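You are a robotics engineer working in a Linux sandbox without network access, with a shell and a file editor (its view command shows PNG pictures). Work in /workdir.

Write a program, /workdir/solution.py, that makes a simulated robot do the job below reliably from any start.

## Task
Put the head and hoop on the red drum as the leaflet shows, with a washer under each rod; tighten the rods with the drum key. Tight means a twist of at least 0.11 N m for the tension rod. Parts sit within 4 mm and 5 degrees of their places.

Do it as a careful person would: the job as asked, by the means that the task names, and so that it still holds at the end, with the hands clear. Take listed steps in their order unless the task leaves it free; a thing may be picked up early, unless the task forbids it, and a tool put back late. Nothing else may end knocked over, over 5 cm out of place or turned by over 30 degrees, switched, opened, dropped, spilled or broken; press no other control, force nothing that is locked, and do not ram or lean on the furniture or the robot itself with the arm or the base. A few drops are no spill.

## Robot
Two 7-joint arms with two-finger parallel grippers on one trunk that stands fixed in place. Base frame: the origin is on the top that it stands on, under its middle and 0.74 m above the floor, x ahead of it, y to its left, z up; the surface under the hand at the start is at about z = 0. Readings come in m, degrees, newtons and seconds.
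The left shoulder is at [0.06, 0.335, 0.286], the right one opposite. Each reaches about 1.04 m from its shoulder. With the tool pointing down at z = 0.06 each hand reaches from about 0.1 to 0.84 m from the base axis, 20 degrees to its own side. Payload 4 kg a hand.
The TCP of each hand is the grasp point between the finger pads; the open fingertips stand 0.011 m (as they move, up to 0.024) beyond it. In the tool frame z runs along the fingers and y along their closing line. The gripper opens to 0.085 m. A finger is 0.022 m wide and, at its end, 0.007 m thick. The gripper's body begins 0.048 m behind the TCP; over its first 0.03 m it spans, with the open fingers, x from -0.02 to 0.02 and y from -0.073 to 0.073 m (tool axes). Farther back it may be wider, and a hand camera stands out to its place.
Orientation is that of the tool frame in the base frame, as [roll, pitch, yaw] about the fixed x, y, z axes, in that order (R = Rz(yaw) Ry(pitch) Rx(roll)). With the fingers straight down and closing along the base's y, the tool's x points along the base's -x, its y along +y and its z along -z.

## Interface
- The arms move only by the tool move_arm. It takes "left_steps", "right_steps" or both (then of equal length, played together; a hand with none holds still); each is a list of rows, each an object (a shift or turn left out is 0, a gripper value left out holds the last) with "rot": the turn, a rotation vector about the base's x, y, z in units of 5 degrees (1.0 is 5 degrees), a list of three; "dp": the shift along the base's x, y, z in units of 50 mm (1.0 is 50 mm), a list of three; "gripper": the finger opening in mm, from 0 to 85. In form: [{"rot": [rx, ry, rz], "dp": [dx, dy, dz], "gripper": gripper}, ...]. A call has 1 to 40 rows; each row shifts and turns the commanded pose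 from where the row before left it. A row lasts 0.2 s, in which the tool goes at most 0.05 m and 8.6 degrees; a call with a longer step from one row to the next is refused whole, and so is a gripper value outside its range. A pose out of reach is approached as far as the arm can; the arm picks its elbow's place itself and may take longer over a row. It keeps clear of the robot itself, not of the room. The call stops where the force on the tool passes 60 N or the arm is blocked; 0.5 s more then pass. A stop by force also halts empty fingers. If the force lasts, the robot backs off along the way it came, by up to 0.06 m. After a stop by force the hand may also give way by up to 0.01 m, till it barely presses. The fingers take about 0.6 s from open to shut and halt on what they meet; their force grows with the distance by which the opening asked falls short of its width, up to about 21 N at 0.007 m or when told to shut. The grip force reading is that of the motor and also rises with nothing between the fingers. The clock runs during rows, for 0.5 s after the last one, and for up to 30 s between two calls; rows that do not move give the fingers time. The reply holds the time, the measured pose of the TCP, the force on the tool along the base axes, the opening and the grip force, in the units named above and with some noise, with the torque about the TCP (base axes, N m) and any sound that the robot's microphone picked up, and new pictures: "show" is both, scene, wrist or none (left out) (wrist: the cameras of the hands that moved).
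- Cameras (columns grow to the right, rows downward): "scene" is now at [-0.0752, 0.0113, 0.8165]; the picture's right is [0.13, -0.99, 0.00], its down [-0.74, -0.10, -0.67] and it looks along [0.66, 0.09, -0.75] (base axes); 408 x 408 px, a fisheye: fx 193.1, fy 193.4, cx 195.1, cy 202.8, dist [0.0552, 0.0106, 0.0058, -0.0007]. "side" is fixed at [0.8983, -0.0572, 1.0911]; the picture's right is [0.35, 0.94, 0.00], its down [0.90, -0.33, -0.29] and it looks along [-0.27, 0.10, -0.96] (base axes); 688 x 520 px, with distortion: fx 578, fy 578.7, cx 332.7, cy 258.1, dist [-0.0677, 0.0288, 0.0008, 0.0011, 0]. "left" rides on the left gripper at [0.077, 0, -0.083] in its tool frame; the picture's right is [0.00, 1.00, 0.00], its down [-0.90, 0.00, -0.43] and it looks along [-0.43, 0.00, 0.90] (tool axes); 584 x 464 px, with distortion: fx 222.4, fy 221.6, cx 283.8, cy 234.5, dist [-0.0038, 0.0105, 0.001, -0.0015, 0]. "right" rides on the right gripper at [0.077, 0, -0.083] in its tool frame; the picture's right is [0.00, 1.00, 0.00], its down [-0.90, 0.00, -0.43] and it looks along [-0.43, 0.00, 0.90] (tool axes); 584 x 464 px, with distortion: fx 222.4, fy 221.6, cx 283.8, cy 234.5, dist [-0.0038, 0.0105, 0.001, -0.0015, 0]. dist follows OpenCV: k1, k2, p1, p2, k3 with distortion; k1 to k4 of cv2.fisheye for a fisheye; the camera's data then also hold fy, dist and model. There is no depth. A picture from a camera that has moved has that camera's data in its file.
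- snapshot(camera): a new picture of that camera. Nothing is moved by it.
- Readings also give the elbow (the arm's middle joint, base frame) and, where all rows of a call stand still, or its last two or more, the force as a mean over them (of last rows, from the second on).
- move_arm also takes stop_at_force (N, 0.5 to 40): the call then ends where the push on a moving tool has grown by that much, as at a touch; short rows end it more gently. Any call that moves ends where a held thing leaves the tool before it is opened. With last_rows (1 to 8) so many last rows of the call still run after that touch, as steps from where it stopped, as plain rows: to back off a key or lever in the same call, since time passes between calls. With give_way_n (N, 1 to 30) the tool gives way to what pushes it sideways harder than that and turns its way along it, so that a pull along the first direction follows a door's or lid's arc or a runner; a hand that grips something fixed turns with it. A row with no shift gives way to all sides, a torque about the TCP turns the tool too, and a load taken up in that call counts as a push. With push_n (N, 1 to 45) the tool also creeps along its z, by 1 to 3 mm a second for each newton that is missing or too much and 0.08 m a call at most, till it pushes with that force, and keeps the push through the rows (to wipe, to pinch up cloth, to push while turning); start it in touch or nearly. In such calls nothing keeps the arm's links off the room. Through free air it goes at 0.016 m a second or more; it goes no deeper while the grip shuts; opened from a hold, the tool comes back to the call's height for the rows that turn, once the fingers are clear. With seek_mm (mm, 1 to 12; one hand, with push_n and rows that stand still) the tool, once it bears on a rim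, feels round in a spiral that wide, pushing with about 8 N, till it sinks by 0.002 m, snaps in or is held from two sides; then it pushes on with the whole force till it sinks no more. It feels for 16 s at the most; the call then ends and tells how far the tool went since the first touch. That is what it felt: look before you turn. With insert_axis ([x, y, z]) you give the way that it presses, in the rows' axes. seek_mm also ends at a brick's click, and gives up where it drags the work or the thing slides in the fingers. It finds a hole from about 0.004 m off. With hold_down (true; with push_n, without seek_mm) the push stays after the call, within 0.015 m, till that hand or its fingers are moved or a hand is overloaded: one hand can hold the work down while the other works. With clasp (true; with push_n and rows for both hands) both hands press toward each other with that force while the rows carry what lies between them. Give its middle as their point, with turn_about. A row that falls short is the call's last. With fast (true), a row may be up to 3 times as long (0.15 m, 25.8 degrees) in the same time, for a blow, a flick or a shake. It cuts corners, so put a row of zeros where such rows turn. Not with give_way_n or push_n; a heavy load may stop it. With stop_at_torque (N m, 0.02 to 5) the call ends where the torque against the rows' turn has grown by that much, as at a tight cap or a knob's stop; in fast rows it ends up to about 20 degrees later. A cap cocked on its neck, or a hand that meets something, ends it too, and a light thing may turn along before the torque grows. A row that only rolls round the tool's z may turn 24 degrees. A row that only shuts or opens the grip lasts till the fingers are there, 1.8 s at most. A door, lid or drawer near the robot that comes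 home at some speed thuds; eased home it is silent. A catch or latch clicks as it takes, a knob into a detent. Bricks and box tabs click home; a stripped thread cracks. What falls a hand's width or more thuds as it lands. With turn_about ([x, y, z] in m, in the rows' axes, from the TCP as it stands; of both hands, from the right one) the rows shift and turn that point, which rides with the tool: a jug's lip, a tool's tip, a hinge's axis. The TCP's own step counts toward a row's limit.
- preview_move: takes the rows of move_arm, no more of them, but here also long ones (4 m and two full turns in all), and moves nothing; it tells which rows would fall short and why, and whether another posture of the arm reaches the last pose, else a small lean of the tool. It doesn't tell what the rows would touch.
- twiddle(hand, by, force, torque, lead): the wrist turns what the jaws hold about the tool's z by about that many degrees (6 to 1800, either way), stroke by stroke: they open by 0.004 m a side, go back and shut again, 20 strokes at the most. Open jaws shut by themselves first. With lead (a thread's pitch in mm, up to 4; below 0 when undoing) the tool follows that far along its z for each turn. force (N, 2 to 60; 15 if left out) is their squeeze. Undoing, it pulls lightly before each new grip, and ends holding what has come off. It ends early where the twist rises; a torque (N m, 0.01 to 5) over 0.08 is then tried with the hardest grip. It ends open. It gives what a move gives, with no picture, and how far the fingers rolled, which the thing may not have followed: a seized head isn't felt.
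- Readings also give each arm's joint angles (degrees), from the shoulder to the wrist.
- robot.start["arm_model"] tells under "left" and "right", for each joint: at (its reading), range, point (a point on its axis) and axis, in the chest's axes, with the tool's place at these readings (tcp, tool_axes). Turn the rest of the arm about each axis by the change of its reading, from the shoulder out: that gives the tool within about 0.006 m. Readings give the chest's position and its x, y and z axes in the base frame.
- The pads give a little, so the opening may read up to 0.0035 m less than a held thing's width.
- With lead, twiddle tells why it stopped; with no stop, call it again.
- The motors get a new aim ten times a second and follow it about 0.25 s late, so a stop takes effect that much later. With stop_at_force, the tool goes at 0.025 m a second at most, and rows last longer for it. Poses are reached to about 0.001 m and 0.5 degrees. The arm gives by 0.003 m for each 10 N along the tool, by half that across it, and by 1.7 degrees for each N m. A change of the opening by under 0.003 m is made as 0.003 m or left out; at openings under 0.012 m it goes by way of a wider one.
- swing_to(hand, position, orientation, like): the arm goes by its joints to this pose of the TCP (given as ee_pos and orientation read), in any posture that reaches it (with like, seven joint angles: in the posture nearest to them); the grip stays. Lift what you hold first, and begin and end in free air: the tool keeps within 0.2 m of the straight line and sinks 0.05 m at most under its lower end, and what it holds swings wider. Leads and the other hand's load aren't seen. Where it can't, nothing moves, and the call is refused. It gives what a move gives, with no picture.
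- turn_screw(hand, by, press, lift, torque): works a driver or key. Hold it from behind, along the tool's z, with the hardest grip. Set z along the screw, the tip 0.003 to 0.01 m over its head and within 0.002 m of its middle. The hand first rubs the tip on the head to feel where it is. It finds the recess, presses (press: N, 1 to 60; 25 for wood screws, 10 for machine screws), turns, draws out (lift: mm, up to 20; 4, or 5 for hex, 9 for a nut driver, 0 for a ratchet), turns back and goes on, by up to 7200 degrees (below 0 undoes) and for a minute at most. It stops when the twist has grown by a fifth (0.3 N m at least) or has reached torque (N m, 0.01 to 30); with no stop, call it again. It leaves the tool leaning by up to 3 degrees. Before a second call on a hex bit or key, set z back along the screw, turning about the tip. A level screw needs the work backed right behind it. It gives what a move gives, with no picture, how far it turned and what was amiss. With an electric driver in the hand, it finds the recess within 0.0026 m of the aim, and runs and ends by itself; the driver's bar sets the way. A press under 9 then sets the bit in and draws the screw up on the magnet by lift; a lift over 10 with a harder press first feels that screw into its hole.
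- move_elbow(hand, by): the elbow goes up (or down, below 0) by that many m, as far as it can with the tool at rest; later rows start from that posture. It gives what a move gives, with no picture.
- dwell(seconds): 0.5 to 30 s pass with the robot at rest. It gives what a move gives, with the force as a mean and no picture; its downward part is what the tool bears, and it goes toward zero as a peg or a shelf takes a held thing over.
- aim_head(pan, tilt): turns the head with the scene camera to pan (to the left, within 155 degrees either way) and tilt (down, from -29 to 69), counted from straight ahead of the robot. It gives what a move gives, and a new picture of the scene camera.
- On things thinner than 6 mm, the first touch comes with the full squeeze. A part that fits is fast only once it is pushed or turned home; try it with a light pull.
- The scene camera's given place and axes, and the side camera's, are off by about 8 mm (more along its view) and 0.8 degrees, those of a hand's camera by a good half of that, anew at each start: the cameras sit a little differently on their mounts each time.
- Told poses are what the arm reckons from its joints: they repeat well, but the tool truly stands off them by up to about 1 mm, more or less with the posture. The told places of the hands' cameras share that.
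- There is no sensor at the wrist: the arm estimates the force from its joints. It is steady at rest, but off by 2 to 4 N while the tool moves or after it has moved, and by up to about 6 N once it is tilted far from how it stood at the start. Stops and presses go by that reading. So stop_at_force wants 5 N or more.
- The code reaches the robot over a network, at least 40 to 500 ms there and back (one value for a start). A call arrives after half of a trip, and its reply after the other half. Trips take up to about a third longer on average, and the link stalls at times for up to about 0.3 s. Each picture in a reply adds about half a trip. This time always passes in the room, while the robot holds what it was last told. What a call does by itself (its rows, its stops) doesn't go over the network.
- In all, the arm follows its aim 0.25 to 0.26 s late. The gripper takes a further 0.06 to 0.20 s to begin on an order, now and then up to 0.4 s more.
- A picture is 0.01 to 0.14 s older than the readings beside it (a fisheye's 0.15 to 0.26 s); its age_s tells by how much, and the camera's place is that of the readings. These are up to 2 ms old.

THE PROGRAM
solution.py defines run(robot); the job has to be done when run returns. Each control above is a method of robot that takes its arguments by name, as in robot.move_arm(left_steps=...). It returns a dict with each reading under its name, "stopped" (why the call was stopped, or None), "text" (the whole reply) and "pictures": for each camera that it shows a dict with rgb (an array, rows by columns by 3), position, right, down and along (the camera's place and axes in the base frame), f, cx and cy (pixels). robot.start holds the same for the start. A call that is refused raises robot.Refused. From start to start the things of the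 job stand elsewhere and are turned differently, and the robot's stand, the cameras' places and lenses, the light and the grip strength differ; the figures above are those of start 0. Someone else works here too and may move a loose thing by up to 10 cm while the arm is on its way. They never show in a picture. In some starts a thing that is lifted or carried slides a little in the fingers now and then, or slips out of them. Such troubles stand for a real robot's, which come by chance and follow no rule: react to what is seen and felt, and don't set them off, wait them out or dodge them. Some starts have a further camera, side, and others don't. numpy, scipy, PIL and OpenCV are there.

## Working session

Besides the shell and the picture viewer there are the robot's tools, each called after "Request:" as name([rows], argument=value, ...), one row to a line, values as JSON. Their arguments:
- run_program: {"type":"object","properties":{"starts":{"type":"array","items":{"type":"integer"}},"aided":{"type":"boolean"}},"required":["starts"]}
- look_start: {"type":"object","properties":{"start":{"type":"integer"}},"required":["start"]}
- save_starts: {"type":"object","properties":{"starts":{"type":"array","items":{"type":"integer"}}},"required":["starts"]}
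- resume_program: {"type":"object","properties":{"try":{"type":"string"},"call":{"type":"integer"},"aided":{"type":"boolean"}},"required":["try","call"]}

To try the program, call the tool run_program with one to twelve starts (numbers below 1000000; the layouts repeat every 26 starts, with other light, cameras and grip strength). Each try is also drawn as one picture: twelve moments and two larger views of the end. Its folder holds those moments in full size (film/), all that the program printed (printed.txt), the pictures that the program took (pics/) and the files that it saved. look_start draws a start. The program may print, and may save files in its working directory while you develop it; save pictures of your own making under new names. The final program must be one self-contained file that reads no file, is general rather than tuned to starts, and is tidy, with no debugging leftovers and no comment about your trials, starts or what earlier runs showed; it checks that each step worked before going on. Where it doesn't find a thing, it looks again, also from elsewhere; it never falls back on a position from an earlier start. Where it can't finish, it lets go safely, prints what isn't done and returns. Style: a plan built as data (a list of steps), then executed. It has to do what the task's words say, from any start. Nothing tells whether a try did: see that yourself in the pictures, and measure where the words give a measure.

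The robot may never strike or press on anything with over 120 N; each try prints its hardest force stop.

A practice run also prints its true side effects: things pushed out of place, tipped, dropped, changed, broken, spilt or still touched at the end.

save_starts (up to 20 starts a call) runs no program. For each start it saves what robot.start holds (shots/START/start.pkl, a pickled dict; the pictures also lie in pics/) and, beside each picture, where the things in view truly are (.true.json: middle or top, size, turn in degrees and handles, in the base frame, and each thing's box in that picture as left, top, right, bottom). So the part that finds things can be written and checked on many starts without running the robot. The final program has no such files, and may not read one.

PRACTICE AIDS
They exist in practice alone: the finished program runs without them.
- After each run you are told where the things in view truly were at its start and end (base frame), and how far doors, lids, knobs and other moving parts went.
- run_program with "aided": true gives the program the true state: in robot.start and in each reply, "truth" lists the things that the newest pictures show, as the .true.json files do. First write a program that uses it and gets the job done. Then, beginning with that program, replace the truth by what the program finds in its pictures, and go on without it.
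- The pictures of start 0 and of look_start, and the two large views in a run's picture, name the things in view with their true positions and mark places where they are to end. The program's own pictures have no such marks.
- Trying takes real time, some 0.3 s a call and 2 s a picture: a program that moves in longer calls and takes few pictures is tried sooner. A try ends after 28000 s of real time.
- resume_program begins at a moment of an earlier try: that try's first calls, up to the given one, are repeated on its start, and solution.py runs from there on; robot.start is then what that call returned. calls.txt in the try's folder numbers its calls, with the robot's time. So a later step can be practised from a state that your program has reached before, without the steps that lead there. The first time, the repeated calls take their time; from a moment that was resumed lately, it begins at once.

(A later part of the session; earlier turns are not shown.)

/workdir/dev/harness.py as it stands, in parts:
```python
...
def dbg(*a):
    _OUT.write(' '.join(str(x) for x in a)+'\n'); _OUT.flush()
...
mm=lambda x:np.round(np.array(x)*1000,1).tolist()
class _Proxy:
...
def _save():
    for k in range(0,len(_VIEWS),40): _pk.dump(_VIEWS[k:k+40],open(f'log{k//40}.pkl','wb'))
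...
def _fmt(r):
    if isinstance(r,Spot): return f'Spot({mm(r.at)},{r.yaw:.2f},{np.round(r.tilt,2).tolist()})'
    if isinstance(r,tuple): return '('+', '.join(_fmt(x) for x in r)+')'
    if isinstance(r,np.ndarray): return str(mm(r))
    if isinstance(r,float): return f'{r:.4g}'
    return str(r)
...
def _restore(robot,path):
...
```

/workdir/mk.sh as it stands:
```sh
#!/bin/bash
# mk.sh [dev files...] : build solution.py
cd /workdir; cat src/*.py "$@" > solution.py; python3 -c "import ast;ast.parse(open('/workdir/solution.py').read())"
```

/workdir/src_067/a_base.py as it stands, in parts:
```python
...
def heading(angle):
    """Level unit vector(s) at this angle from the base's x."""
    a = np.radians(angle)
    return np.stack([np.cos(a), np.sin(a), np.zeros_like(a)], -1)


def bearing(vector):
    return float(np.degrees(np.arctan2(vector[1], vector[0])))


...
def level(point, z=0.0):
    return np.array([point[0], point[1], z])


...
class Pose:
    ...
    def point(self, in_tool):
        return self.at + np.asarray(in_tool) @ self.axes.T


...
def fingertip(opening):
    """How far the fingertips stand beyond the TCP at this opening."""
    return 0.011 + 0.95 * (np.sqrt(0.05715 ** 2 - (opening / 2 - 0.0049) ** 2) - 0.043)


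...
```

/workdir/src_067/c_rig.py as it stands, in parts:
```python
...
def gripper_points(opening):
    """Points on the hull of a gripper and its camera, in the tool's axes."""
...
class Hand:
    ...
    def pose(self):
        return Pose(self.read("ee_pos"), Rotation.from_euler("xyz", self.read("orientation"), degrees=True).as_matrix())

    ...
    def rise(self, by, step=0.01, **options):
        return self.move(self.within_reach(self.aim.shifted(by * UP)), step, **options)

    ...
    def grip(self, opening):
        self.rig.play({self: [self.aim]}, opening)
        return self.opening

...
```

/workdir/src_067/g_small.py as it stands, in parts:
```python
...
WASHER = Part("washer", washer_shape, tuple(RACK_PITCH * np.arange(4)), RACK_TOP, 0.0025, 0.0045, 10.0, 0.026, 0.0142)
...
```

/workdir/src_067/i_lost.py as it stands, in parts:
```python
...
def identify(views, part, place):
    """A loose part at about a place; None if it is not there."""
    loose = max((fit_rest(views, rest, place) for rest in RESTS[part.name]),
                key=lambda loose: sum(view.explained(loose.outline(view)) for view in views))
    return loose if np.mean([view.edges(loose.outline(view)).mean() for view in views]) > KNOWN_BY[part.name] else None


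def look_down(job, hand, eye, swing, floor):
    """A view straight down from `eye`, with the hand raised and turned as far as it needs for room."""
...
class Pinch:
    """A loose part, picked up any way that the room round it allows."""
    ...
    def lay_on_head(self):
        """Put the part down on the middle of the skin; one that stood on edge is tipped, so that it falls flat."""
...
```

View /workdir/v/b.png

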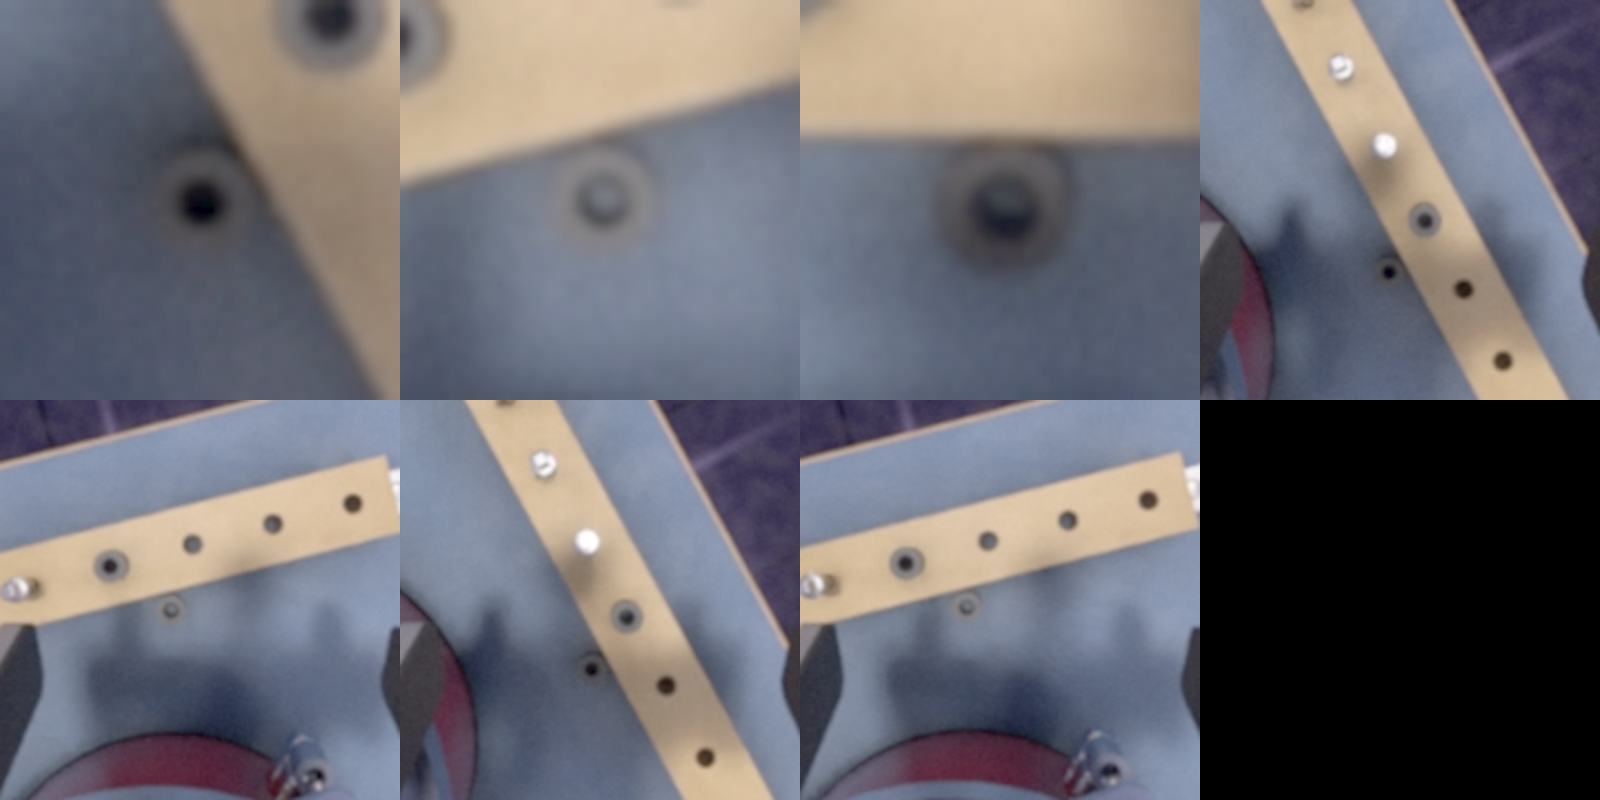

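```bash
cd /workdir && cat dev/harness.py; cat src/c_rig.py
```

```text
# ================= development harness (never part of the final program)
import pickle as _pk, os as _os, time as _time, traceback as _tb, builtins as _bi
_MADE=[0]; _MOST=[1100]; _LONGEST=[4200]; _T0=_time.time()
_OUT=open('out.txt','w'); _VIEWS=[]; _TAG=['']; _N=[0]; _W=[110]; _ROBOT=[None]; _TRUTH=[None]
def dbg(*a):
    _OUT.write(' '.join(str(x) for x in a)+'\n'); _OUT.flush()
def print(*a): dbg('PRINT',*a); _bi.print(*a)
mm=lambda x:np.round(np.array(x)*1000,1).tolist()
class _Proxy:
    def __init__(s,r): s._r=r; s.start=r.start; s.Refused=r.Refused
    def __getattr__(s,n):
        f=getattr(s._r,n)
        def g(**k):
            _N[0]+=1; _MADE[0]+=1
            if _MADE[0]>_MOST[0] or _time.time()-_T0>_LONGEST[0]: raise RuntimeError('harness limit')
            r=f(**k)
            if r.get('truth') is not None: _TRUTH[0]=r['truth']
            if n!='snapshot':
                hs=[h for h in('left','right') if h+'_steps' in k or k.get('hand')==h or n=='dwell']
                ex=[l for l in r['text'].split('\n') if not l.startswith(('time','left_','right_','chest','head pan','left joints','right joints'))]
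                dbg(f"  #{_N[0]} t={r['time']} {n if n!='move_arm' else len(k.get('left_steps') or k.get('right_steps'))}",*[f"{h[0]} {mm(r[h+'_ee_pos'])} {r[h+'_orientation']} F{r[h+'_contact_force']} Tz{r[h+'_ft_torque'][2]} w{r[h+'_grip_width']*1000:.1f} q7={r[h+'_joint angles'][6]}" for h in hs],('>> '+' | '.join(e[:_W[0]] for e in ex)) if ex else '')
            return r
        return g
_look0=Hand.look
def _look(self):
    v=_look0(self)
    _VIEWS.append(dict(tag=_TAG[0],n=_N[0],cam=self.name,pic=v.picture,at=v.pose.at,axes=v.pose.axes,opening=v.opening,mount=self.mount.copy(),truth=_TRUTH[0]))
    dbg(f'  #{_N[0]} view {len(_VIEWS)-1} {self.name}')
    return v
Hand.look=_look
def _save():
    for k in range(0,len(_VIEWS),40): _pk.dump(_VIEWS[k:k+40],open(f'log{k//40}.pkl','wb'))
def true(name): return [t for t in (_TRUTH[0] or []) if t['name']==name]
def _tr(names=('drum shell','drum head','drum hoop')):
    T=_ROBOT[0].snapshot(camera='scene').get('truth') or []
    dbg('   TRUE',*[f"{t['name'][5:]} {t['centre']} y{t['yaw']} t{t['tilt']};" for t in T if t['name'] in names])
def _trace(name):
    f=globals()[name]
    def g(*a,**k):
        r=f(*a,**k); dbg('   =',name,_fmt(r)); return r
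    globals()[name]=g
def _fmt(r):
    if isinstance(r,Spot): return f'Spot({mm(r.at)},{r.yaw:.2f},{np.round(r.tilt,2).tolist()})'
    if isinstance(r,tuple): return '('+', '.join(_fmt(x) for x in r)+')'
    if isinstance(r,np.ndarray): return str(mm(r))
    if isinstance(r,float): return f'{r:.4g}'
    return str(r)
for _n in ('find_ring','find_shell','find_turn','refit_hoop','find_hoop','find_leaflet','find_rack','solve_mount','choose_clasp','with_ears','resting_hoop'): _trace(_n)
def _dump(job,index):
    rig=job.rig; robot=rig.robot; rig.robot=None; rd=rig.readings; rig.readings={k:v for k,v in rd.items() if k!='pictures'}
    import copyreg
    try: _pk.dump(_flat(job),open(f'state_{index:02d}_{_N[0]}.pkl','wb'))
    finally: rig.robot=robot; rig.readings=rd
def _flat(o):
    if isinstance(o,Hand): return ('Hand',o.name)
    if isinstance(o,Job): return dict(job={k:_flat(v) for k,v in vars(o).items() if k not in('rig','left','right')},hands={h.name:{k:_flat(v) for k,v in vars(h).items() if k!='rig'} for h in o.rig.hands})
    if hasattr(o,'__dataclass_fields__'): return ('DC',type(o).__name__,{k:_flat(v) for k,v in vars(o).items()})
    if isinstance(o,list): return [_flat(x) for x in o]
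    if isinstance(o,dict): return {k:_flat(v) for k,v in o.items()}
    return o
def _unflat(o,job):
    if isinstance(o,tuple) and o and isinstance(o[0],str) and o[0]=='Hand': return getattr(job,o[1])
    if isinstance(o,tuple) and o and isinstance(o[0],str) and o[0]=='DC': return globals()[o[1]](**{k:_unflat(v,job) for k,v in o[2].items()})
    if isinstance(o,list): return [_unflat(x,job) for x in o]
    if isinstance(o,dict): return {k:_unflat(v,job) for k,v in o.items()}
    return o
def _restore(robot,path):
    import glob as _g
    path=_g.glob(path)[0]; st=_pk.load(open(path,'rb')); _N[0]=int(path[:-4].split('_')[-1])
    s0=_pk.load(open('/workdir/shots/0/start.pkl','rb')); robot.start=dict(robot.start); robot.start.setdefault('arm_model',s0['arm_model'])
    job=Job(robot)
    for k,v in st['job'].items(): setattr(job,k,_unflat(v,job))
    for h in job.rig.hands:
        for k,v in st['hands'][h.name].items(): setattr(h,k,_unflat(v,job))
    return job
_locate0=locate
def locate(views,shape,guess,reach=0.005,least=0.25):
    r=_locate0(views,shape,guess,reach,-9)
    m=agreement(views,lambda v:r.put(shape(turn(-r.yaw*UP)@(v.eye-r.at))))
    d=r.at-guess.at
    dbg(f'   = {shape.__name__} {mm(r.at)} d(rad,tan)={mm([d@heading(guess.yaw),d@heading(guess.yaw+90)])} match {m:.2f} view {len(_VIEWS)-1}')
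    _VIEWS[-1].setdefault('fits',[]).append((shape.__name__,guess.at,guess.yaw,r.at,m))
    return r if m>least else None
def _small():
    T=_ROBOT[0].snapshot(camera='scene').get('truth') or []
    dbg('   TRUE',*[f"{t['name'].split()[-1]} {t['centre']} y{t['yaw']} t{t['tilt']};" for t in T if t['name'].startswith(('drum','sleeved','tension')) and not (abs(t['centre'][0]-.694)<.002 or abs(t['centre'][0]-.644)<.002 and t['centre'][2]<.06)])
_flat0=_flat; _unflat0=_unflat
def _flat(o):
    if isinstance(o,Grasp): return ('Grasp',o.hand.name,o.part.name,o.tip)
    return _flat0(o)
def _unflat(o,job):
    if isinstance(o,tuple) and o and isinstance(o[0],str) and o[0]=='Grasp':
        h=getattr(job,o[1]); g=Grasp(h,globals()[o[2].upper()],h.pose.at); g.tip=o[3]; return g
    return _unflat0(o,job)


# ---------------------------------------------------------------- room and arms

def gripper_points(opening):
    """Points on the hull of a gripper and its camera, in the tool's axes."""
    half, tip = opening / 2, fingertip(opening)
    knuckle = 0.0635 + 0.225 * half
    profile = [(0.011, half, tip), (0.011, half + 0.007, tip), (0.011, half, tip - 0.012),
               (0.011, half + 0.008, tip - 0.012), (0.011, half, tip - 0.024), (0.0135, half + 0.012, tip - 0.024),
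               (0.0135, half + 0.018, tip - 0.038), (0.0195, half + 0.004, tip - 0.042),
               (0.0195, half + 0.004, tip - 0.056), (0.0195, half / 2 + 0.04, -0.042),
               (0.02, 0.0, -0.048), (0.02, 0.015, -0.048), (0.02, 0.03, -0.048), (0.02, knuckle, -0.06),
               (0.038, 0.0, -0.078), (0.032, 0.03, -0.078), (0.02, knuckle, -0.078),
               (0.045, 0.0, -0.14), (0.032, 0.032, -0.14)]
    hull = [(x * s, y * side, z) for x, y, z in profile for s in (1, 0, -1) for side in (1, -1)]
    camera = [(x, y, z) for x, z in ((0.058, -0.09), (0.096, -0.072), (0.107, -0.095)) for y in (-0.022, 0, 0.022)]
    return np.array(hull + camera)


def from_post(points, centre, radius, top):
    """Distance of points from an upright cylinder; below 0 inside it."""
    out, up = np.linalg.norm(points[..., :2] - centre[:2], axis=-1) - radius, points[..., 2] - top
    return np.hypot(np.maximum(out, 0), np.maximum(up, 0)) + np.minimum(np.maximum(out, up), 0)


def from_box(points, centre, edges):
    """Distance of points from a box with these three edges; below 0 inside it."""
    sizes = np.linalg.norm(edges, axis=1)
    beyond = abs((points - centre) @ edges.T) / sizes - sizes / 2
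    return np.linalg.norm(np.maximum(beyond, 0), axis=-1) + np.minimum(beyond.max(-1), 0)


def between(start, end, step, step_turn, extra_turn=0.0):
    """Poses from `start` to `end`; the turn about the vertical may go the long way round."""
    (side0, lean0), (side1, lean1) = side_and_lean(start.axes), side_and_lean(end.axes)
    swing = wrap(side1 - side0) + extra_turn
    count = int(np.ceil(max(norm(end.at - start.at) / step, np.hypot(swing, 1.3 * norm(lean1 - lean0)) / step_turn, 1)))
    return [Pose(start.at + (end.at - start.at) * u, turn(lean0 + (lean1 - lean0) * u) @ tool_axes(side0 + swing * u))
            for u in np.arange(1, count + 1) / count]


def row(shift=(0.0, 0.0, 0.0), spin=(0.0, 0.0, 0.0)):
    return {"dp": [float(x) / 0.05 for x in shift], "rot": [float(x) / 5 for x in spin]}


class Rig:
    """The robot, with its newest readings."""

    def __init__(self, robot):
        self.robot, self.readings = robot, robot.start
        self.left, self.right = self.hands = [Hand(self, name) for name in ("left", "right")]

    def call(self, control, **arguments):
        try:
            self.readings = getattr(self.robot, control)(**arguments)
        except self.robot.Refused as refusal:
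            raise Trouble(f"the robot refused a move ({refusal})") from refusal
        for hand in self.hands:
            hand.check_aim()
        if "left the tool" in (self.readings["stopped"] or ""):
            raise Trouble("a part slipped from the fingers")
        return self.readings["stopped"]

    def play(self, paths, opening=None, **options):
        """Take each hand through its poses, in step; tell why it stopped early, if it did."""
        count = max(map(len, paths.values()))
        for first in range(0, count, 40):
            steps = {}
            for hand, poses in paths.items():
                poses = [hand.aim] + (poses + poses[-1:] * count)[first:min(first + 40, count)]
                if norm(poses[1].at - poses[0].at) > 0.049:
                    raise Trouble(f"the {hand.name} hand fell behind on its way")
                rows = [row(b.at - a.at, rotvec(b.axes @ a.axes.T)) for a, b in zip(poses, poses[1:])]
                if opening is not None:
                    rows[0]["gripper"] = 1000 * min(opening, WIDE_OPEN)
                steps[hand.name + "_steps"], hand.aim = rows, poses[-1]
            stopped = self.call("move_arm", **steps, **options)
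            if stopped:
                for hand in paths:
                    hand.aim = hand.pose
                return stopped
        return None

    def move(self, goals, step=0.04, opening=None, **options):
        paths = {hand: between(hand.aim, goal, step, 8.0) for hand, goal in goals.items()}
        return self.play(paths, opening, **options)


class Hand:
    """One arm with its gripper and camera."""

    def __init__(self, rig, name):
        self.rig, self.name, self.outward = rig, name, 1 if name == "left" else -1
        model, chest = rig.readings["arm_model"][name], np.array(rig.readings["chest position"])
        self.zero = np.array(model["at"])
        self.pivots, self.hinges = np.array(model["point"]) + chest, np.array(model["axis"])
        self.hinges /= np.linalg.norm(self.hinges, axis=1, keepdims=True)
        self.home = Pose(np.array(model["tcp"]) + chest, Rotation.from_matrix(np.array(model["tool_axes"]).T).as_matrix())
        self.shoulder = self.pivots[1]
        self.mount, self.braced = np.zeros(6), False
        self.aim = self.pose

    def read(self, what):
        return np.array(self.rig.readings[f"{self.name}_{what}"], float)

    @property
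    def pose(self):
        return Pose(self.read("ee_pos"), Rotation.from_euler("xyz", self.read("orientation"), degrees=True).as_matrix())

    @property
    def opening(self):
        return float(self.read("grip_width"))

    @property
    def wrist(self):
        """The last joint's angle, counted so that it grows as the tool rolls clockwise."""
        return self.outward * float(self.read("joint angles")[6])

    def check_aim(self):
        """Rows count from the commanded pose, which the robot resets where the arm fell short of it."""
        pose = self.pose
        if norm(pose.at - self.aim.at) > (0.015 if self.braced else 0.005) or norm(rotvec(pose.axes @ self.aim.axes.T)) > 2.5:
            self.aim = pose

    def spare_reach(self, pose):
        return REACH - norm(pose.at - WRIST * pose.axes[:, 2] - self.shoulder)

    def within_reach(self, pose):
        """The pose, drawn level toward the shoulder as far as needed."""
        wrist = pose.at - WRIST * pose.axes[:, 2] - self.shoulder
        excess = norm(wrist[:2]) - np.sqrt(max(REACH ** 2 - wrist[2] ** 2, 0.0))
        return pose.shifted(-max(excess, 0.0) * heading(bearing(wrist)))

    def wrist_angles(self, poses):
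        """The last joint's angle at each pose of a path, foreseen from the arm's model."""
        q, angles = self.read("joint angles"), []
        for pose in poses:
            for _ in range(3):
                spin, shift, pivots, hinges = np.eye(3), np.zeros(3), [], []
                for pivot, hinge, joint in zip(self.pivots, self.hinges, turn(self.hinges * (q - self.zero)[:, None])):
                    pivots.append(spin @ pivot + shift)
                    hinges.append(spin @ hinge)
                    shift, spin = shift + spin @ (pivot - joint @ pivot), spin @ joint
                at, hinges = spin @ self.home.at + shift, np.array(hinges)
                error = np.r_[pose.at - at, 0.3 * np.radians(rotvec(pose.axes @ (spin @ self.home.axes).T))]
                jacobian = np.vstack([np.cross(hinges, at - pivots).T, 0.3 * hinges.T])
                q = q + np.degrees(jacobian.T @ np.linalg.solve(jacobian @ jacobian.T + 1e-4 * np.eye(6), error))
                q[3] = max(q[3], 3.0)
            angles.append(q[6])
        return np.array(angles)

    def route(self, goal, height=0.0, then=()):
        """Up to `height`, across, and down to the goal, turning the way that the wrist allows."""
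        start = self.aim
        if norm(level(goal.at - start.at)) <= 0.065 and abs(wrap(goal.side - start.side)) <= 15:
            height = min(height, max(start.at[2], goal.at[2]))
        rise, over = (pose.shifted(max(height - pose.at[2], 0.0) * UP) for pose in (start, goal))
        up = between(start, rise, 0.03, 8.0) + [rise] if rise.at[2] > start.at[2] + 0.001 else []
        down = [over] + between(over, goal, 0.025, 8.0) if over.at[2] > goal.at[2] + 0.001 else []
        ways = [[self.within_reach(pose) for pose in up + between(rise, over, 0.04, 8.0, extra) + down]
                for extra in (0.0, 360.0, -360.0) if abs(wrap(goal.side - start.side) + extra) < 365]
        return min(ways, key=lambda way: len(way) + 10 * max(abs(self.wrist_angles(way + list(then))).max(), 176))

    def travel(self, goal, height=0.0, opening=None, then=()):
        way = self.route(goal, height, then)
        stopped = self.rig.play({self: way + way[-1:] * 2}, opening)
        if stopped:
            raise Trouble(f"the {self.name} hand was stopped on its way ({stopped})")
        if norm(self.pose.at - way[-1].at) > 0.02:
            raise Trouble(f"the {self.name} hand did not get there")
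        self.rebase()

    def rebase(self):
        """In free air, count the next rows from where the tool really is."""
        if norm(self.pose.at - self.aim.at) > 0.0012:
            self.aim = Pose(self.pose.at, self.aim.axes)

    def move(self, goal, step=0.04, opening=None, **options):
        return self.rig.move({self: goal}, step, opening, **options)

    def rise(self, by, step=0.01, **options):
        return self.move(self.within_reach(self.aim.shifted(by * UP)), step, **options)

    def settle(self, goal, tip, within=0.0005):
        """Bring a point of the tool to its place by the readings; a small hop each time frees the joints."""
        for _ in range(3):
            error = goal.point(tip) - self.pose.point(tip)
            if norm(error[:2]) < within and abs(error[2]) < 0.001:
                break
            aim = Pose(self.aim.at + (error if norm(error) > 0.002 else 0.6 * error), goal.axes)
            hop = aim.shifted(0.002 * UP)
            self.rig.play({self: between(self.aim, hop, 0.01, 4.0) + [hop, aim]})

    def feel(self, goal, force=6.0, step=0.002):
        """Go gently toward a pose; tell whether something was touched."""
        return bool(self.move(goal, step, stop_at_force=force))

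    def grip(self, opening):
        self.rig.play({self: [self.aim]}, opening)
        return self.opening

    def look(self):
        picture = self.rig.robot.snapshot(camera=self.name)["pictures"][self.name]
        return View(picture, self.pose, self.opening, self.mount)

    def look_from(self, pose, height=CRUISE, opening=None):
        self.travel(pose, height, opening)
        return self.look()

    def park(self):
        goal = Pose(np.array([0.45, 0.42 * self.outward, 0.28]), tool_axes(0.0))
        if norm(self.aim.at - goal.at) > 0.01:
            self.travel(goal, CRUISE)

    def unwind(self):
        """Swing an arm whose shoulder is turned far round into the usual posture."""
        if abs(self.read("joint angles")[0]) > 90:
            goal = Pose(np.array([0.50, 0.42 * self.outward, 0.38]), tool_axes(0.0))
            if self.rig.play({self: self.route(goal, goal.at[2])}) or self.pose.at[2] < 0.3:
                raise Trouble(f"the {self.name} hand did not get into free air")
            self.rig.call("swing_to", hand=self.name, position=goal.at.tolist(), orientation=[180, 0, 0], like=USUAL_POSTURE)
            self.aim = self.pose
```

```bash
cd /workdir && cat src/e_job.py src/y_plan.py src/z_run.py; ls dev
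```

```text
# ---------------------------------------------------------------- what is known of the workplace

class Job:
    """The robot and what it has found out so far."""

    def __init__(self, robot):
        self.rig = Rig(robot)
        self.left, self.right = self.rig.hands
        self.leaflet = self.rack = self.stand = self.drum = self.head = None
        self.ring = None  # the middle of the ring on the head, once the head is on the shell
        self.clasp = self.held = self.pinch = None
        self.drum_shape = [(SHELL_RADIUS, SHELL_TOP)]
        self.lug_top = LUG_TOP
        self.washers, self.rods = {}, {}
        self.key, self.key_on, self.key_flip = None, None, 0.0

    def station(self, index):
        """Heading of a lug from the drum's middle."""
        return self.drum.yaw + 90 * index

    def lug(self, index, z=0.0):
        return level(self.drum.at, z) + LUG_CIRCLE * heading(self.station(index))

    def slot(self, along):
        """A place on the rack's middle line, measured from the first washer."""
        return self.rack.at + along * heading(self.rack.yaw + 90)

    def posts(self, drum=True):
        """Upright cylinders (foot, radius, top) that enclose the stand, the rack and the drum."""
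        posts = [(self.stand, STAND_RADIUS, HEAD_ON_STAND + HEAD_TALL)]
        posts += [(self.slot(along), RACK_HALF + 0.0015, RACK_TOP) for along in np.arange(*RACK_ENDS, 0.015)]
        posts += [(self.slot(RACK_PITCH * k), ROD_COLLAR[0], ROD_LONG) for k in range(4 + len(self.rods), 8)]
        posts += [(self.slot(KEY_SLOT), KEY_WING[0] / 2, RACK_TOP + KEY_TALL)]
        if drum:
            posts += [(self.drum.at, radius, top) for radius, top in self.drum_shape]
            posts += [(self.lug(k), 0.013, ROD_SEAT + ROD_LONG if k in self.rods else self.lug_top) for k in range(4)]
        return posts

    @property
    def leaflet_face(self):
        return self.leaflet.put(np.hstack([LEAFLET_FACE, LEAFLET_FACE]))[:, :3]

    def gaps(self, points, drum=True):
        """The distance of each point from the things that must not be bumped."""
        face = self.leaflet_face
        width, slope = face[1] - face[0], face[3] - face[0]
        depth = 0.1 * np.cross(width, slope) / norm(width) / norm(slope)
        return np.min([from_box(points, face.mean(0) - depth / 2, np.array([width, slope, depth])),
                       *(from_post(points, *post) for post in self.posts(drum))], 0)

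    def alone(self, hand):
        """This hand, with the other one out of its way."""
        for other in self.rig.hands:
            if other is not hand:
                other.park()
        return hand

    def on_side(self, point):
        return self.left if point[1] > 0 else self.right

    def nearest(self, pose):
        return max(self.rig.hands, key=lambda hand: hand.spare_reach(pose))


def seek(hand, stations, finder, what):
    """Look from one station after another until the finder has a result."""
    views = []
    for pose in stations:
        views.append(hand.look_from(pose, min(pose.at[2], 0.3)))
        found = finder(views[-2:])
        if found is not None:
            return found
    raise Trouble(f"{what} was not found")


def overviews(hand, first_y):
    """High viewpoints over the workplace, beginning near a given side of it."""
    ys = sorted((-0.22, 0.0, 0.22), key=lambda y: abs(y - first_y))
    return [viewpoint((x, y, z), side * -hand.outward) for x, z, side in ((0.46, 0.44, 20), (0.42, 0.46, 75))
            for y in ys if y * hand.outward > -0.1]


def above(centre, hand, z, count=3):
    """Viewpoints straight over a round thing, with the fingers on different sides."""
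    away = bearing(centre - hand.shoulder)
    return [viewpoint(level(centre, z) - 0.015 * heading(away + a), away + a) for a in (35, -45, 0)[:count]]


def around(centre, hand):
    """Viewpoints over the drum's edge, from which its lugs show beside the head."""
    away = bearing(centre - hand.shoulder)
    return [viewpoint(level(centre, 0.32) + 0.11 * heading(away + a), away + a / 3) for a in (90, 180, -90)]


def across(ring, hand):
    """Viewpoints that look slantwise across the drum from two sides, so that heights show."""
    away = bearing(ring - hand.shoulder)
    return [viewpoint(ring + 0.17 * UP + 0.06 * heading(away + a), away + a, CAMERA_PITCH) for a in (70, -70)]


def calibrate(hand, ring):
    """Measure how the camera sits on its hand by turning it over the head's ring; give the ring's middle."""
    away = bearing(ring - hand.shoulder)
    stations = [(100, 0.10, 0.0), (0, 0.10, 0.0), (-100, 0.10, 0.0), (-100, 0.045, 0.0), (0, 0.045, 0.0),
                (0, 0.07, -0.06), (100, 0.045, 0.0), (100, 0.07, -0.06), (100, 0.07, 0.03)]
    views = [hand.look_from(Pose(ring + up * UP + out * heading(away + a), tool_axes(away + a)), CRUISE if k == 0 else 0.0, WIDE_OPEN)
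             for k, (a, up, out) in enumerate(stations)]
    hand.mount, ring = solve_mount(views, ring)
    return ring


def locate_head(job):
    def on_stand(views):
        return find_head(views[-1], HEAD_ON_STAND)
    job.head = Spot(level(seek(job.alone(job.right), overviews(job.right, -0.22), on_stand, "the head"), HEAD_ON_STAND))


def measure_right_camera(job):
    job.head.at = calibrate(job.alone(job.right), job.head.at + HEAD_TALL * UP) - HEAD_TALL * UP
    job.stand = level(job.head.at)


def locate_furnishings(job):
    hand = job.alone(job.right)
    stations = [viewpoint(eye, side) for eye, side in (((0.42, -0.16, 0.46), 80), ((0.42, 0.10, 0.46), 70),
                                                       ((0.50, 0.0, 0.44), 20), ((0.38, -0.05, 0.46), 100))]

    def both(views):
        found = (find_leaflet(views), find_rack(views), find_shell(views)) if len(views) > 1 else (None,)
        return None if any(thing is None for thing in found) else found
    job.leaflet, job.rack, shell = seek(hand, stations, both, "the leaflet, the rack or the shell")
    job.drum = Spot(shell)


def locate_shell(job):
    """The bare shell and its lugs, from straight above; if it is no longer there, look for it."""
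    hand = job.alone(job.right)
    for _ in range(3):
        views = [hand.look_from(pose, CRUISE, WIDE_OPEN) for pose in above(job.drum.at, hand, 0.335, 2)]
        centre = find_shell(views, (job.drum.at, 0.016))
        yaw = None if centre is None else find_lugs(views, centre)
        if yaw is not None:
            job.drum, job.ring = Spot(centre, yaw), level(centre, SKIN)
            return
        job.drum = Spot(seek(hand, overviews(hand, 0.0), find_shell, "the shell"))
    raise Trouble("the shell's lugs were not found")


def locate_drum(job, hand):
    """The drum with the head on it, looked for anew; what stands on it has moved with it."""
    ring = seek(hand, overviews(hand, job.drum.at[1]), lambda views: find_head(views[-1], HEAD_SEAT, (job.drum.at, 0.16)), "the drum")
    views = [hand.look_from(pose, CRUISE) for pose in above(ring, hand, 0.335, 2)]
    rings = [found for view in views if (found := find_ring(view, level(ring, job.ring[2]))) is not None]
    if not rings:
        raise Trouble("the drum is no longer where it was")
    centre, yaws = level(np.mean(rings, 0)), job.drum.yaw + np.arange(-45, 45, 0.5)
    if norm(centre - level(job.ring)) < 0.003:
        return
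    if job.lug_top == EAR_SEAT:
        yaw = find_ears(views, Spot(centre + HOOP_SEAT * UP), yaws, 0.06)
    else:
        yaw = find_lugs(views + [hand.look_from(pose, CRUISE) for pose in around(centre, hand)], centre, job.drum_shape, yaws)
    if yaw is None:
        raise Trouble("the drum's lugs were not found")
    for part in [*job.washers.values(), *job.rods.values(), *filter(None, [job.key])]:
        part.at, part.yaw = centre + turn((yaw - job.drum.yaw) * UP) @ (part.at - job.drum.at), part.yaw + yaw - job.drum.yaw
    job.drum, job.ring = Spot(centre, yaw), level(centre, job.ring[2])


# ---------------------------------------------------------------- the plan

def unwind_arms(job):
    for hand in job.rig.hands:
        hand.unwind()


def clear_hands(job):
    for hand in job.rig.hands:
        hand.park()


TRIES, CROSSWISE = 4, (3, 1, 0, 2)
PLAN = [
    ("ready the arms", unwind_arms),
    ("find the head", locate_head),
    ("measure the right camera", measure_right_camera),
    ("find the leaflet and the rack", locate_furnishings),
    ("put the head on the shell", fit_head),
    ("measure the left camera", measure_left_camera),
    ("put the hoop on the head", fit_hoop_on),
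    *((f"put washer {k + 1} on its ear", put_washer, k) for k in range(4)),
    *((f"put rod {k + 1} into its lug", put_rod, k) for k in range(4)),
    *((f"run rod {k + 1} down", run_down, k) for k in range(4)),
    *((f"tighten rod {k + 1}", tighten, k) for k in CROSSWISE),
    ("put the key back", return_key),
    ("move the hands clear", clear_hands),
]


def free_hands(job):
    """Put down what is clasped, leave the key on its rod, and lift the hands into free air."""
    if job.clasp is not None:
        job.clasp.put_back()
    for hand in job.rig.hands:
        hand.braced, hand.aim = False, hand.pose
    if job.held is not None and (job.key_on is not None or not job.held.holds()):
        (leave_key if job.held.part is KEY else let_go)(job)
    if job.pinch is not None and not job.pinch.holds():
        job.pinch = None
    for hand in job.rig.hands:
        if hand.opening < 0.023 and all(load is None or load.hand is not hand for load in (job.held, job.pinch)):
            hand.grip(0.024)
    job.rig.move({hand: hand.within_reach(hand.aim.shifted(max(CRUISE - hand.aim.at[2], 0.0) * UP)) for hand in job.rig.hands}, 0.01)
    if job.pinch is not None:
        job.pinch.lay_on_head()


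def recover(job):
    """After trouble: free the hands, and see where the drum is and how its hoop lies."""
    free_hands(job)
    unwind_arms(job)
    if len(job.drum_shape) > 1:
        hand = job.left if job.held is not None and job.held.hand is job.right else job.right
        locate_drum(job, job.alone(hand))
        if job.lug_top == EAR_SEAT and len(job.rods) < 4:
            seat_hoop(job, hand, inspect_hoop(job, hand))


def lay_down(job):
    """Set a held small part down on the table, beside the drum."""
    if job.held is not None:
        hand = job.alone(job.held.hand)
        hand.travel(job.held.pose(level(job.drum.at, 0.03) + 0.19 * heading(90 * hand.outward), 0.0), CRUISE)
        job.held.lower(0.0)
        let_go(job)


def attempt(job, name, action, *arguments):
    """Do one step of the plan, trying again after trouble; tell whether it is done."""
    for retry in range(TRIES):
        try:
            if retry:
                recover(job)
            action(job, *arguments)
            return True
        except Trouble as trouble:
            print(f"{name}: {trouble}")
    return False


def give_up(job, steps):
    for action in (free_hands, lay_down, clear_hands):
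        try:
            action(job)
        except Trouble as trouble:
            print(f"while letting go: {trouble}")
    print("Not done: " + "; ".join(name for name, *_ in steps))


def run(robot):
    job = Job(robot)
    for number, step in enumerate(PLAN):
        if not attempt(job, *step):
            return give_up(job, PLAN[number:])
    print("The drum is assembled.")
e1.py
e10.py
e11.py
e12.py
e13.py
e14.py
e2.py
e3.py
e4.py
e5.py
e6.py
e7.py
e8.py
e9.py
harness.py
kin.py
lib0.py
r1.py
r2.py
s1.py
s10.py
s11.py
s12.py
s13.py
s14.py
s15.py
s16.py
s17.py
s18.py
s19.py
s2.py
s3.py
s4.py
s5.py
s6.py
s7.py
s8.py
s9.py
st.py
```

```bash
cd /workdir && cat dev/s10.py dev/s19.py; ls runs/068_start85; cat dev/r2.py; grep -n "TRUE" runs/068_start85/out.txt | tail -5 | cut -c1-500
```

```text
def _rodtruth(hand,at):
    T=_ROBOT[0].snapshot(camera=hand.name).get('truth') or []
    return [(t['name'][:3],t['centre'],t['yaw'],t['tilt']) for t in T if t['name'] in('tension rod','sleeved washer','drum key') and norm(level(np.array(t['centre'])-at))<0.02]
_thread0=thread_rod
def thread_rod(grasp,axis,side,swing):
    r=_thread0(grasp,axis,side,swing); dbg('THREAD',grasp.hand.name,mm(swing@turn(side*UP))[:2],r,f'z{grasp.foot[2]*1e3:.1f}',_rodtruth(grasp.hand,axis)); return r
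_firm0=Grasp.firm
def _firm(self):
    hand=self.hand; P=[]; p0=hand.rig.play; across=hand.aim.axes[:,1]
    def play(*a,**k): r=p0(*a,**k); P.append(hand.pose.at@across); return r
    hand.rig.play=play
    try: r=_firm0(self)
    finally: del hand.rig.play
    dbg('FIRM',f'{(P[0]-P[1])*1e3:.1f}'); return r
Grasp.firm=_firm
_rest0=resting_hoop
def resting_hoop(views,guess):
    origin, = search(views, HOOP, grid(guess, 0.006, 0.001, guess[2]), 1.0)
    shift, match = fit(views, lambda values, view: placed(HOOP, origin + level(values)), (0, 0), (0.001, 0.001), (0.7,))
    dbg('FLAT',mm(origin+level(shift)),f'{match:.2f}'); return _rest0(views,guess)
_release0=Strokes.release
def _release(self):
    w=self.hand.opening; t=_release0(self); dbg('TWIST',f'{self.rod.turned:.0f} {t:.2f} w{w*1000:.1f}'); return t
Strokes.release=_release
def _go(job,first=0,last=99):
    t0=_time.time()
    try:
        for i,(name,f,*a) in enumerate(PLAN):
            if not first<=i<=last: continue
            _TAG[0]=f.__name__; dbg('STEP',i,name,f'real {_time.time()-t0:.0f} robot {job.rig.readings["time"]}')
            if not attempt(job,name,f,*a): dbg('GAVEUP',name); _wreck(job); give_up(job,PLAN[i:]); break
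            if f in(fit_hoop_on,clear_hands) or i==14: _small()
            _dump(job,i)
    except Exception:
        dbg('FAIL',_tb.format_exc())
    _save()
def _wreck(job):
    _TAG[0]='wreck'; _small()
    for h in job.rig.hands: h.look()
def run(robot):
    _MOST[0]=1100; _LONGEST[0]=4200
    robot=_ROBOT[0]=_Proxy(robot); _go(Job(robot))
for _n in ('identify',):
    def _mk(f):
        def g(views,part,place):
            r=f(views,part,place)
            dbg('IDENT',mm(place),None if r is None else (mm(r.pose.at),r.rest.tilt,f'{np.mean([v.edges(r.outline(v)).mean() for v in views]):.2f}')); return r
        return g
    globals()[_n]=_mk(globals()[_n])
_rec0=recover
def recover(job):
    _small(); _rec0(job)
def run(robot):
    robot=_ROBOT[0]=_Proxy(robot); _go(Job(robot),0,10)
calls.txt
film
film.png
log0.pkl
log1.pkl
out.txt
pics
printed.txt
solution.py
state_00_0.pkl
state_01_3.pkl
state_02_21.pkl
state_03_25.pkl
state_04_53.pkl
state_05_72.pkl
state_06_109.pkl
state_07_127.pkl
state_08_143.pkl
state_09_159.pkl
state_10_178.pkl
def run(robot):
    _MOST[0]=100
    robot=_ROBOT[0]=_Proxy(robot); job=_restore(robot,_STATE); _TAG[0]='nudge'
    try:
        hand=job.right; hoop=inspect_hoop(job,hand); _tr()
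        hand=job.on_side(job.ring + 0.1 * heading(bearing(hoop.tilt) + 90))
        hoop=seat_hoop(job,hand,hoop); _tr()
        inspect_hoop(job,job.left); inspect_hoop(job,job.right)
    except Exception: dbg('FAIL',_tb.format_exc())
    _save()
161:   TRUE shell [0.504, -0.034, 0.05] y-89.0 t0; head [0.505, -0.035, 0.093] y90.0 t0; hoop [0.505, -0.035, 0.098] y91.0 t0;
```

```bash
cd /workdir && cat > dev/r3.py <<'E'
def _wt():
    for cam in ('right','scene'):
        T=_ROBOT[0].snapshot(camera=cam).get('truth') or []
        dbg('   WT',cam,*[f"{t};" for t in T if t['name'].startswith('sleeved') and t['centre'][2]<0.025])
def run(robot):
    _MOST[0]=60; _W[0]=300
    robot=_ROBOT[0]=_Proxy(robot); job=_restore(robot,'/workdir/runs/068_start85/state_08_*.pkl'); _TAG[0]='pinch'
    try:
        for h in job.rig.hands: h.aim=h.pose
        _wt()
        place=np.array([0.664,-0.075,0.0]); hand=job.right; floor=0.0
        free = bearing(place - job.drum.at)
        eyes = [level(place, 0.24 + floor / 2) + 0.045 * heading(free + a) for a in (65, -65)]
        loose = identify([look_down(job, hand, eye, swing, floor) for eye, swing in zip(eyes, (35, -35))], WASHER, place)
        dbg('LOOSE',mm(loose.pose.at),mm(loose.middle),'rack',_fmt(job.rack))
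        try:
            p=Pinch(job, loose, job.rig.hands, loose.rest.grips, (0, 10, -10, 20, -20, 30, -30))
            _wt()
            p.lay_on_head()
        finally: _wt()
    except Exception: dbg('FAIL',_tb.format_exc())
    _save()
E
./mk.sh dev/harness.py dev/r3.py
```

```text
(no output)
```

Request:
resume_program(try="067_start85", call=253, aided=true)

```text
start 85: the program ran to its end; ended at 484 s after 7 calls; force stops 0; side effects: none; picture: runs/069_start85/film.png
truly, at the start (base frame, m): drum shell middle [0.504, -0.034, 0.05], turned -89.0 degrees; drum head middle [0.56, -0.295, 0.069], turned 90.0 degrees; drum hoop middle [0.508, 0.228, 0.015], turned -2.0 degrees; sleeved washer middle [0.694, -0.17, 0.033], turned 90.0 degrees; sleeved washer middle [0.694, -0.132, 0.033], turned 90.0 degrees; sleeved washer middle [0.694, -0.094, 0.033], turned 90.0 degrees; sleeved washer middle [0.694, -0.056, 0.033], turned 90.0 degrees; tension rod middle [0.694, -0.018, 0.03], turned 90.0 degrees; tension rod middle [0.694, 0.02, 0.03], turned 90.0 degrees; tension rod middle [0.694, 0.058, 0.03], turned 90.0 degrees; tension rod middle [0.694, 0.096, 0.03], turned 90.0 degrees; leaflet middle [0.241, -0.052, 0.133], turned 96.0 degrees
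truly, at the end (base frame, m): drum shell middle [0.504, -0.034, 0.05], turned -89.0 degrees; drum head middle [0.505, -0.034, 0.093], turned 90.0 degrees; drum hoop middle [0.505, -0.034, 0.098], turned 91.0 degrees; sleeved washer middle [0.59, 0.054, 0.097], turned 137.0 degrees; sleeved washer middle [0.418, 0.051, 0.097], turned -134.0 degrees; sleeved washer middle [0.664, -0.075, 0.006], turned -19.0 degrees; sleeved washer middle [0.694, -0.056, 0.033], turned 90.0 degrees; tension rod middle [0.694, -0.018, 0.03], turned 90.0 degrees; tension rod middle [0.694, 0.02, 0.03], turned 90.0 degrees; tension rod middle [0.694, 0.058, 0.03], turned 90.0 degrees; tension rod middle [0.694, 0.096, 0.03], turned 90.0 degrees; drum key middle [0.694, 0.145, 0.05], turned -180.0 degrees; yellow patch lead middle [0.415, 0.532, 0.004]; yellow patch plug middle [0.276, 0.508, 0.008], turned -90.0 degrees; yellow patch plug middle [0.276, 0.556, 0.008], turned -90.0 degrees; green patch lead middle [0.415, 0.625, 0.004]
```

```bash
cd /workdir && cat runs/069_start85/out.txt | cut -c1-600
```

```text
   WT right {'name': 'sleeved washer', 'centre': [0.664, -0.075, 0.006], 'size': [0.014, 0.014, 0.011], 'yaw': -19.0, 'tilt': 0, 'foot_top_z': [0.0, 0.011]};
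   WT scene {'name': 'sleeved washer', 'centre': [0.664, -0.075, 0.006], 'size': [0.014, 0.014, 0.011], 'yaw': -19.0, 'tilt': 0, 'foot_top_z': [0.0, 0.011]};
  #146 t=474.6 23 l [449.9, 419.3, 279.9] [-180.0, 0.0, 0.0] F[0.6, -0.2, -1.5] Tz-0.05 w25.6 q7=3.2 
  #147 t=478.6 17 r [675.2, -69.0, 151.2] [179.8, -25.4, 59.6] F[0.4, 1.6, 1.0] Tz-0.05 w85.3 q7=36.3 
  #148 view 0 right
  #149 t=483.7 21 r [640.5, -109.4, 131.8] [179.7, -25.5, -15.8] F[0.3, 0.8, 1.3] Tz0.04 w85.3 q7=-58.2 
  #150 view 1 right
FAIL Traceback (most recent call last):
  File "solution.py", line 2225, in run
    dbg('LOOSE',mm(loose.pose.at),mm(loose.middle),'rack',_fmt(job.rack))
                   ^^^^^^^^^^
AttributeError: 'NoneType' object has no attribute 'pose'
```

```bash
cd /workdir && cat > dev/r4.py <<'E'
def _wt():
    for cam in ('right',):
        T=_ROBOT[0].snapshot(camera=cam).get('truth') or []
        dbg('   WT',cam,*[f"{t};" for t in T if t['name'].startswith('sleeved') and not 0.0325<t['centre'][2]<0.0335 and abs(t['centre'][2]-0.097)>0.002])
def run(robot):
    _MOST[0]=60; _W[0]=300
    robot=_ROBOT[0]=_Proxy(robot); job=_restore(robot,'/workdir/runs/068_start85/state_08_*.pkl'); _TAG[0]='pinch'
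    try:
        for h in job.rig.hands: h.aim=h.pose
        dbg(robot.start['text'])
        hand=job.right
        dbg('tips',mm(hand.pose.point((0,0,fingertip(hand.opening)))), 'low',mm(hand.pose.point(gripper_points(0.0142))[:,2].min()))
        _wt()
        try:
            hand.grip(0.0); _wt()
            hand.rise(0.03)
        finally: _wt()
    except Exception: dbg('FAIL',_tb.format_exc())
    _save()
E
./mk.sh dev/harness.py dev/r4.py
```

```text
(no output)
```

Request:
resume_program(try="067_start85", call=259, aided=true)

```text
start 85: the program ran to its end; ended at 478 s after 5 calls; force stops 0; side effects: none; picture: runs/070_start85/film.png
truly, at the start (base frame, m): drum shell middle [0.504, -0.034, 0.05], turned -89.0 degrees; drum head middle [0.56, -0.295, 0.069], turned 90.0 degrees; drum hoop middle [0.508, 0.228, 0.015], turned -2.0 degrees; sleeved washer middle [0.694, -0.17, 0.033], turned 90.0 degrees; sleeved washer middle [0.694, -0.132, 0.033], turned 90.0 degrees; sleeved washer middle [0.694, -0.094, 0.033], turned 90.0 degrees; sleeved washer middle [0.694, -0.056, 0.033], turned 90.0 degrees; tension rod middle [0.694, -0.018, 0.03], turned 90.0 degrees; tension rod middle [0.694, 0.02, 0.03], turned 90.0 degrees; tension rod middle [0.694, 0.058, 0.03], turned 90.0 degrees; tension rod middle [0.694, 0.096, 0.03], turned 90.0 degrees; leaflet middle [0.241, -0.052, 0.133], turned 96.0 degrees
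truly, at the end (base frame, m): drum shell middle [0.504, -0.034, 0.05], turned -89.0 degrees; drum head middle [0.505, -0.034, 0.093], turned 90.0 degrees; drum hoop middle [0.505, -0.034, 0.098], turned 91.0 degrees; sleeved washer middle [0.59, 0.054, 0.097], turned 137.0 degrees; sleeved washer middle [0.418, 0.051, 0.097], turned -134.0 degrees; sleeved washer middle [0.664, -0.075, 0.006], turned -19.0 degrees; sleeved washer middle [0.694, -0.056, 0.033], turned 90.0 degrees; tension rod middle [0.694, -0.018, 0.03], turned 90.0 degrees; tension rod middle [0.694, 0.02, 0.03], turned 90.0 degrees; tension rod middle [0.694, 0.058, 0.03], turned 90.0 degrees; tension rod middle [0.694, 0.096, 0.03], turned 90.0 degrees; leaflet middle [0.241, -0.052, 0.133], turned 96.0 degrees; microphone barrel middle [0.34, -0.63, 0.052], turned -90.0 degrees; drum key middle [0.694, 0.145, 0.05], turned -180.0 degrees; microphone body middle [0.37, -0.73, 0.024], turned -90.0 degrees
```

```bash
cd /workdir && cat runs/070_start85/out.txt | cut -c1-600
```

```text
time: 475.2
left_ee_pos: [0.418, -0.1223, 0.1292]
left_orientation: [179.9, -9.9, -134.0]
left_contact_force: [-0.8, -0.1, 0.2]
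left_ft_torque: [-0.02, -0.08, 0.02]
left_grip_width: 0.0256
left_grasp_force: 0.0
left_joint angles: [20.7, 57.7, -57.4, 72.4, 38.8, 69.1, 59.6]
left_elbow: [0.3932, 0.2132, 0.515]
right_ee_pos: [0.4503, -0.4199, 0.2805]
right_orientation: [-179.8, -0.1, 0.1]
right_contact_force: [1.3, 1.5, 0.4]
right_ft_torque: [-0.29, 0.25, -0.12]
right_grip_width: 0.026
right_grasp_force: 0.1
right_joint angles: [-24.8, 15.0, -14.8, 94.6, 3.8, 70.9, 9.3]
right_elbow: [0.1552, -0.38, 0.6931]
left joints allow a turn about the tool's z of: [130.0, -290.0]
chest position: [0.0001, -0.0001, 0.286]
chest axes: [[1.0, 0.0, 0.0], [0.0, 1.0, 0.0], [0.0, 0.0, 1.0]]
head pan, tilt: [0.4, 59.2]
tips [450.3, -419.8, 256.6] low 256.0
   WT right {'name': 'sleeved washer', 'centre': [0.664, -0.075, 0.006], 'size': [0.014, 0.014, 0.011], 'yaw': -19.0, 'tilt': 0, 'foot_top_z': [0.0, 0.011]};
  #145 t=476.4 1 r [450.3, -419.9, 280.5] [-179.8, -0.1, 0.1] F[1.5, 1.4, 0.5] Tz-0.14 w0.0 q7=9.3 
   WT right {'name': 'sleeved washer', 'centre': [0.664, -0.075, 0.006], 'size': [0.014, 0.014, 0.011], 'yaw': -19.0, 'tilt': 0, 'foot_top_z': [0.0, 0.011]};
  #147 t=477.7 3 r [449.8, -419.6, 310.6] [-179.8, -0.1, 0.1] F[-0.2, 0.8, -1.2] Tz-0.17 w0.0 q7=9.7 
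   WT right {'name': 'sleeved washer', 'centre': [0.664, -0.075, 0.006], 'size': [0.014, 0.014, 0.011], 'yaw': -19.0, 'tilt': 0, 'foot_top_z': [0.0, 0.011]};
```

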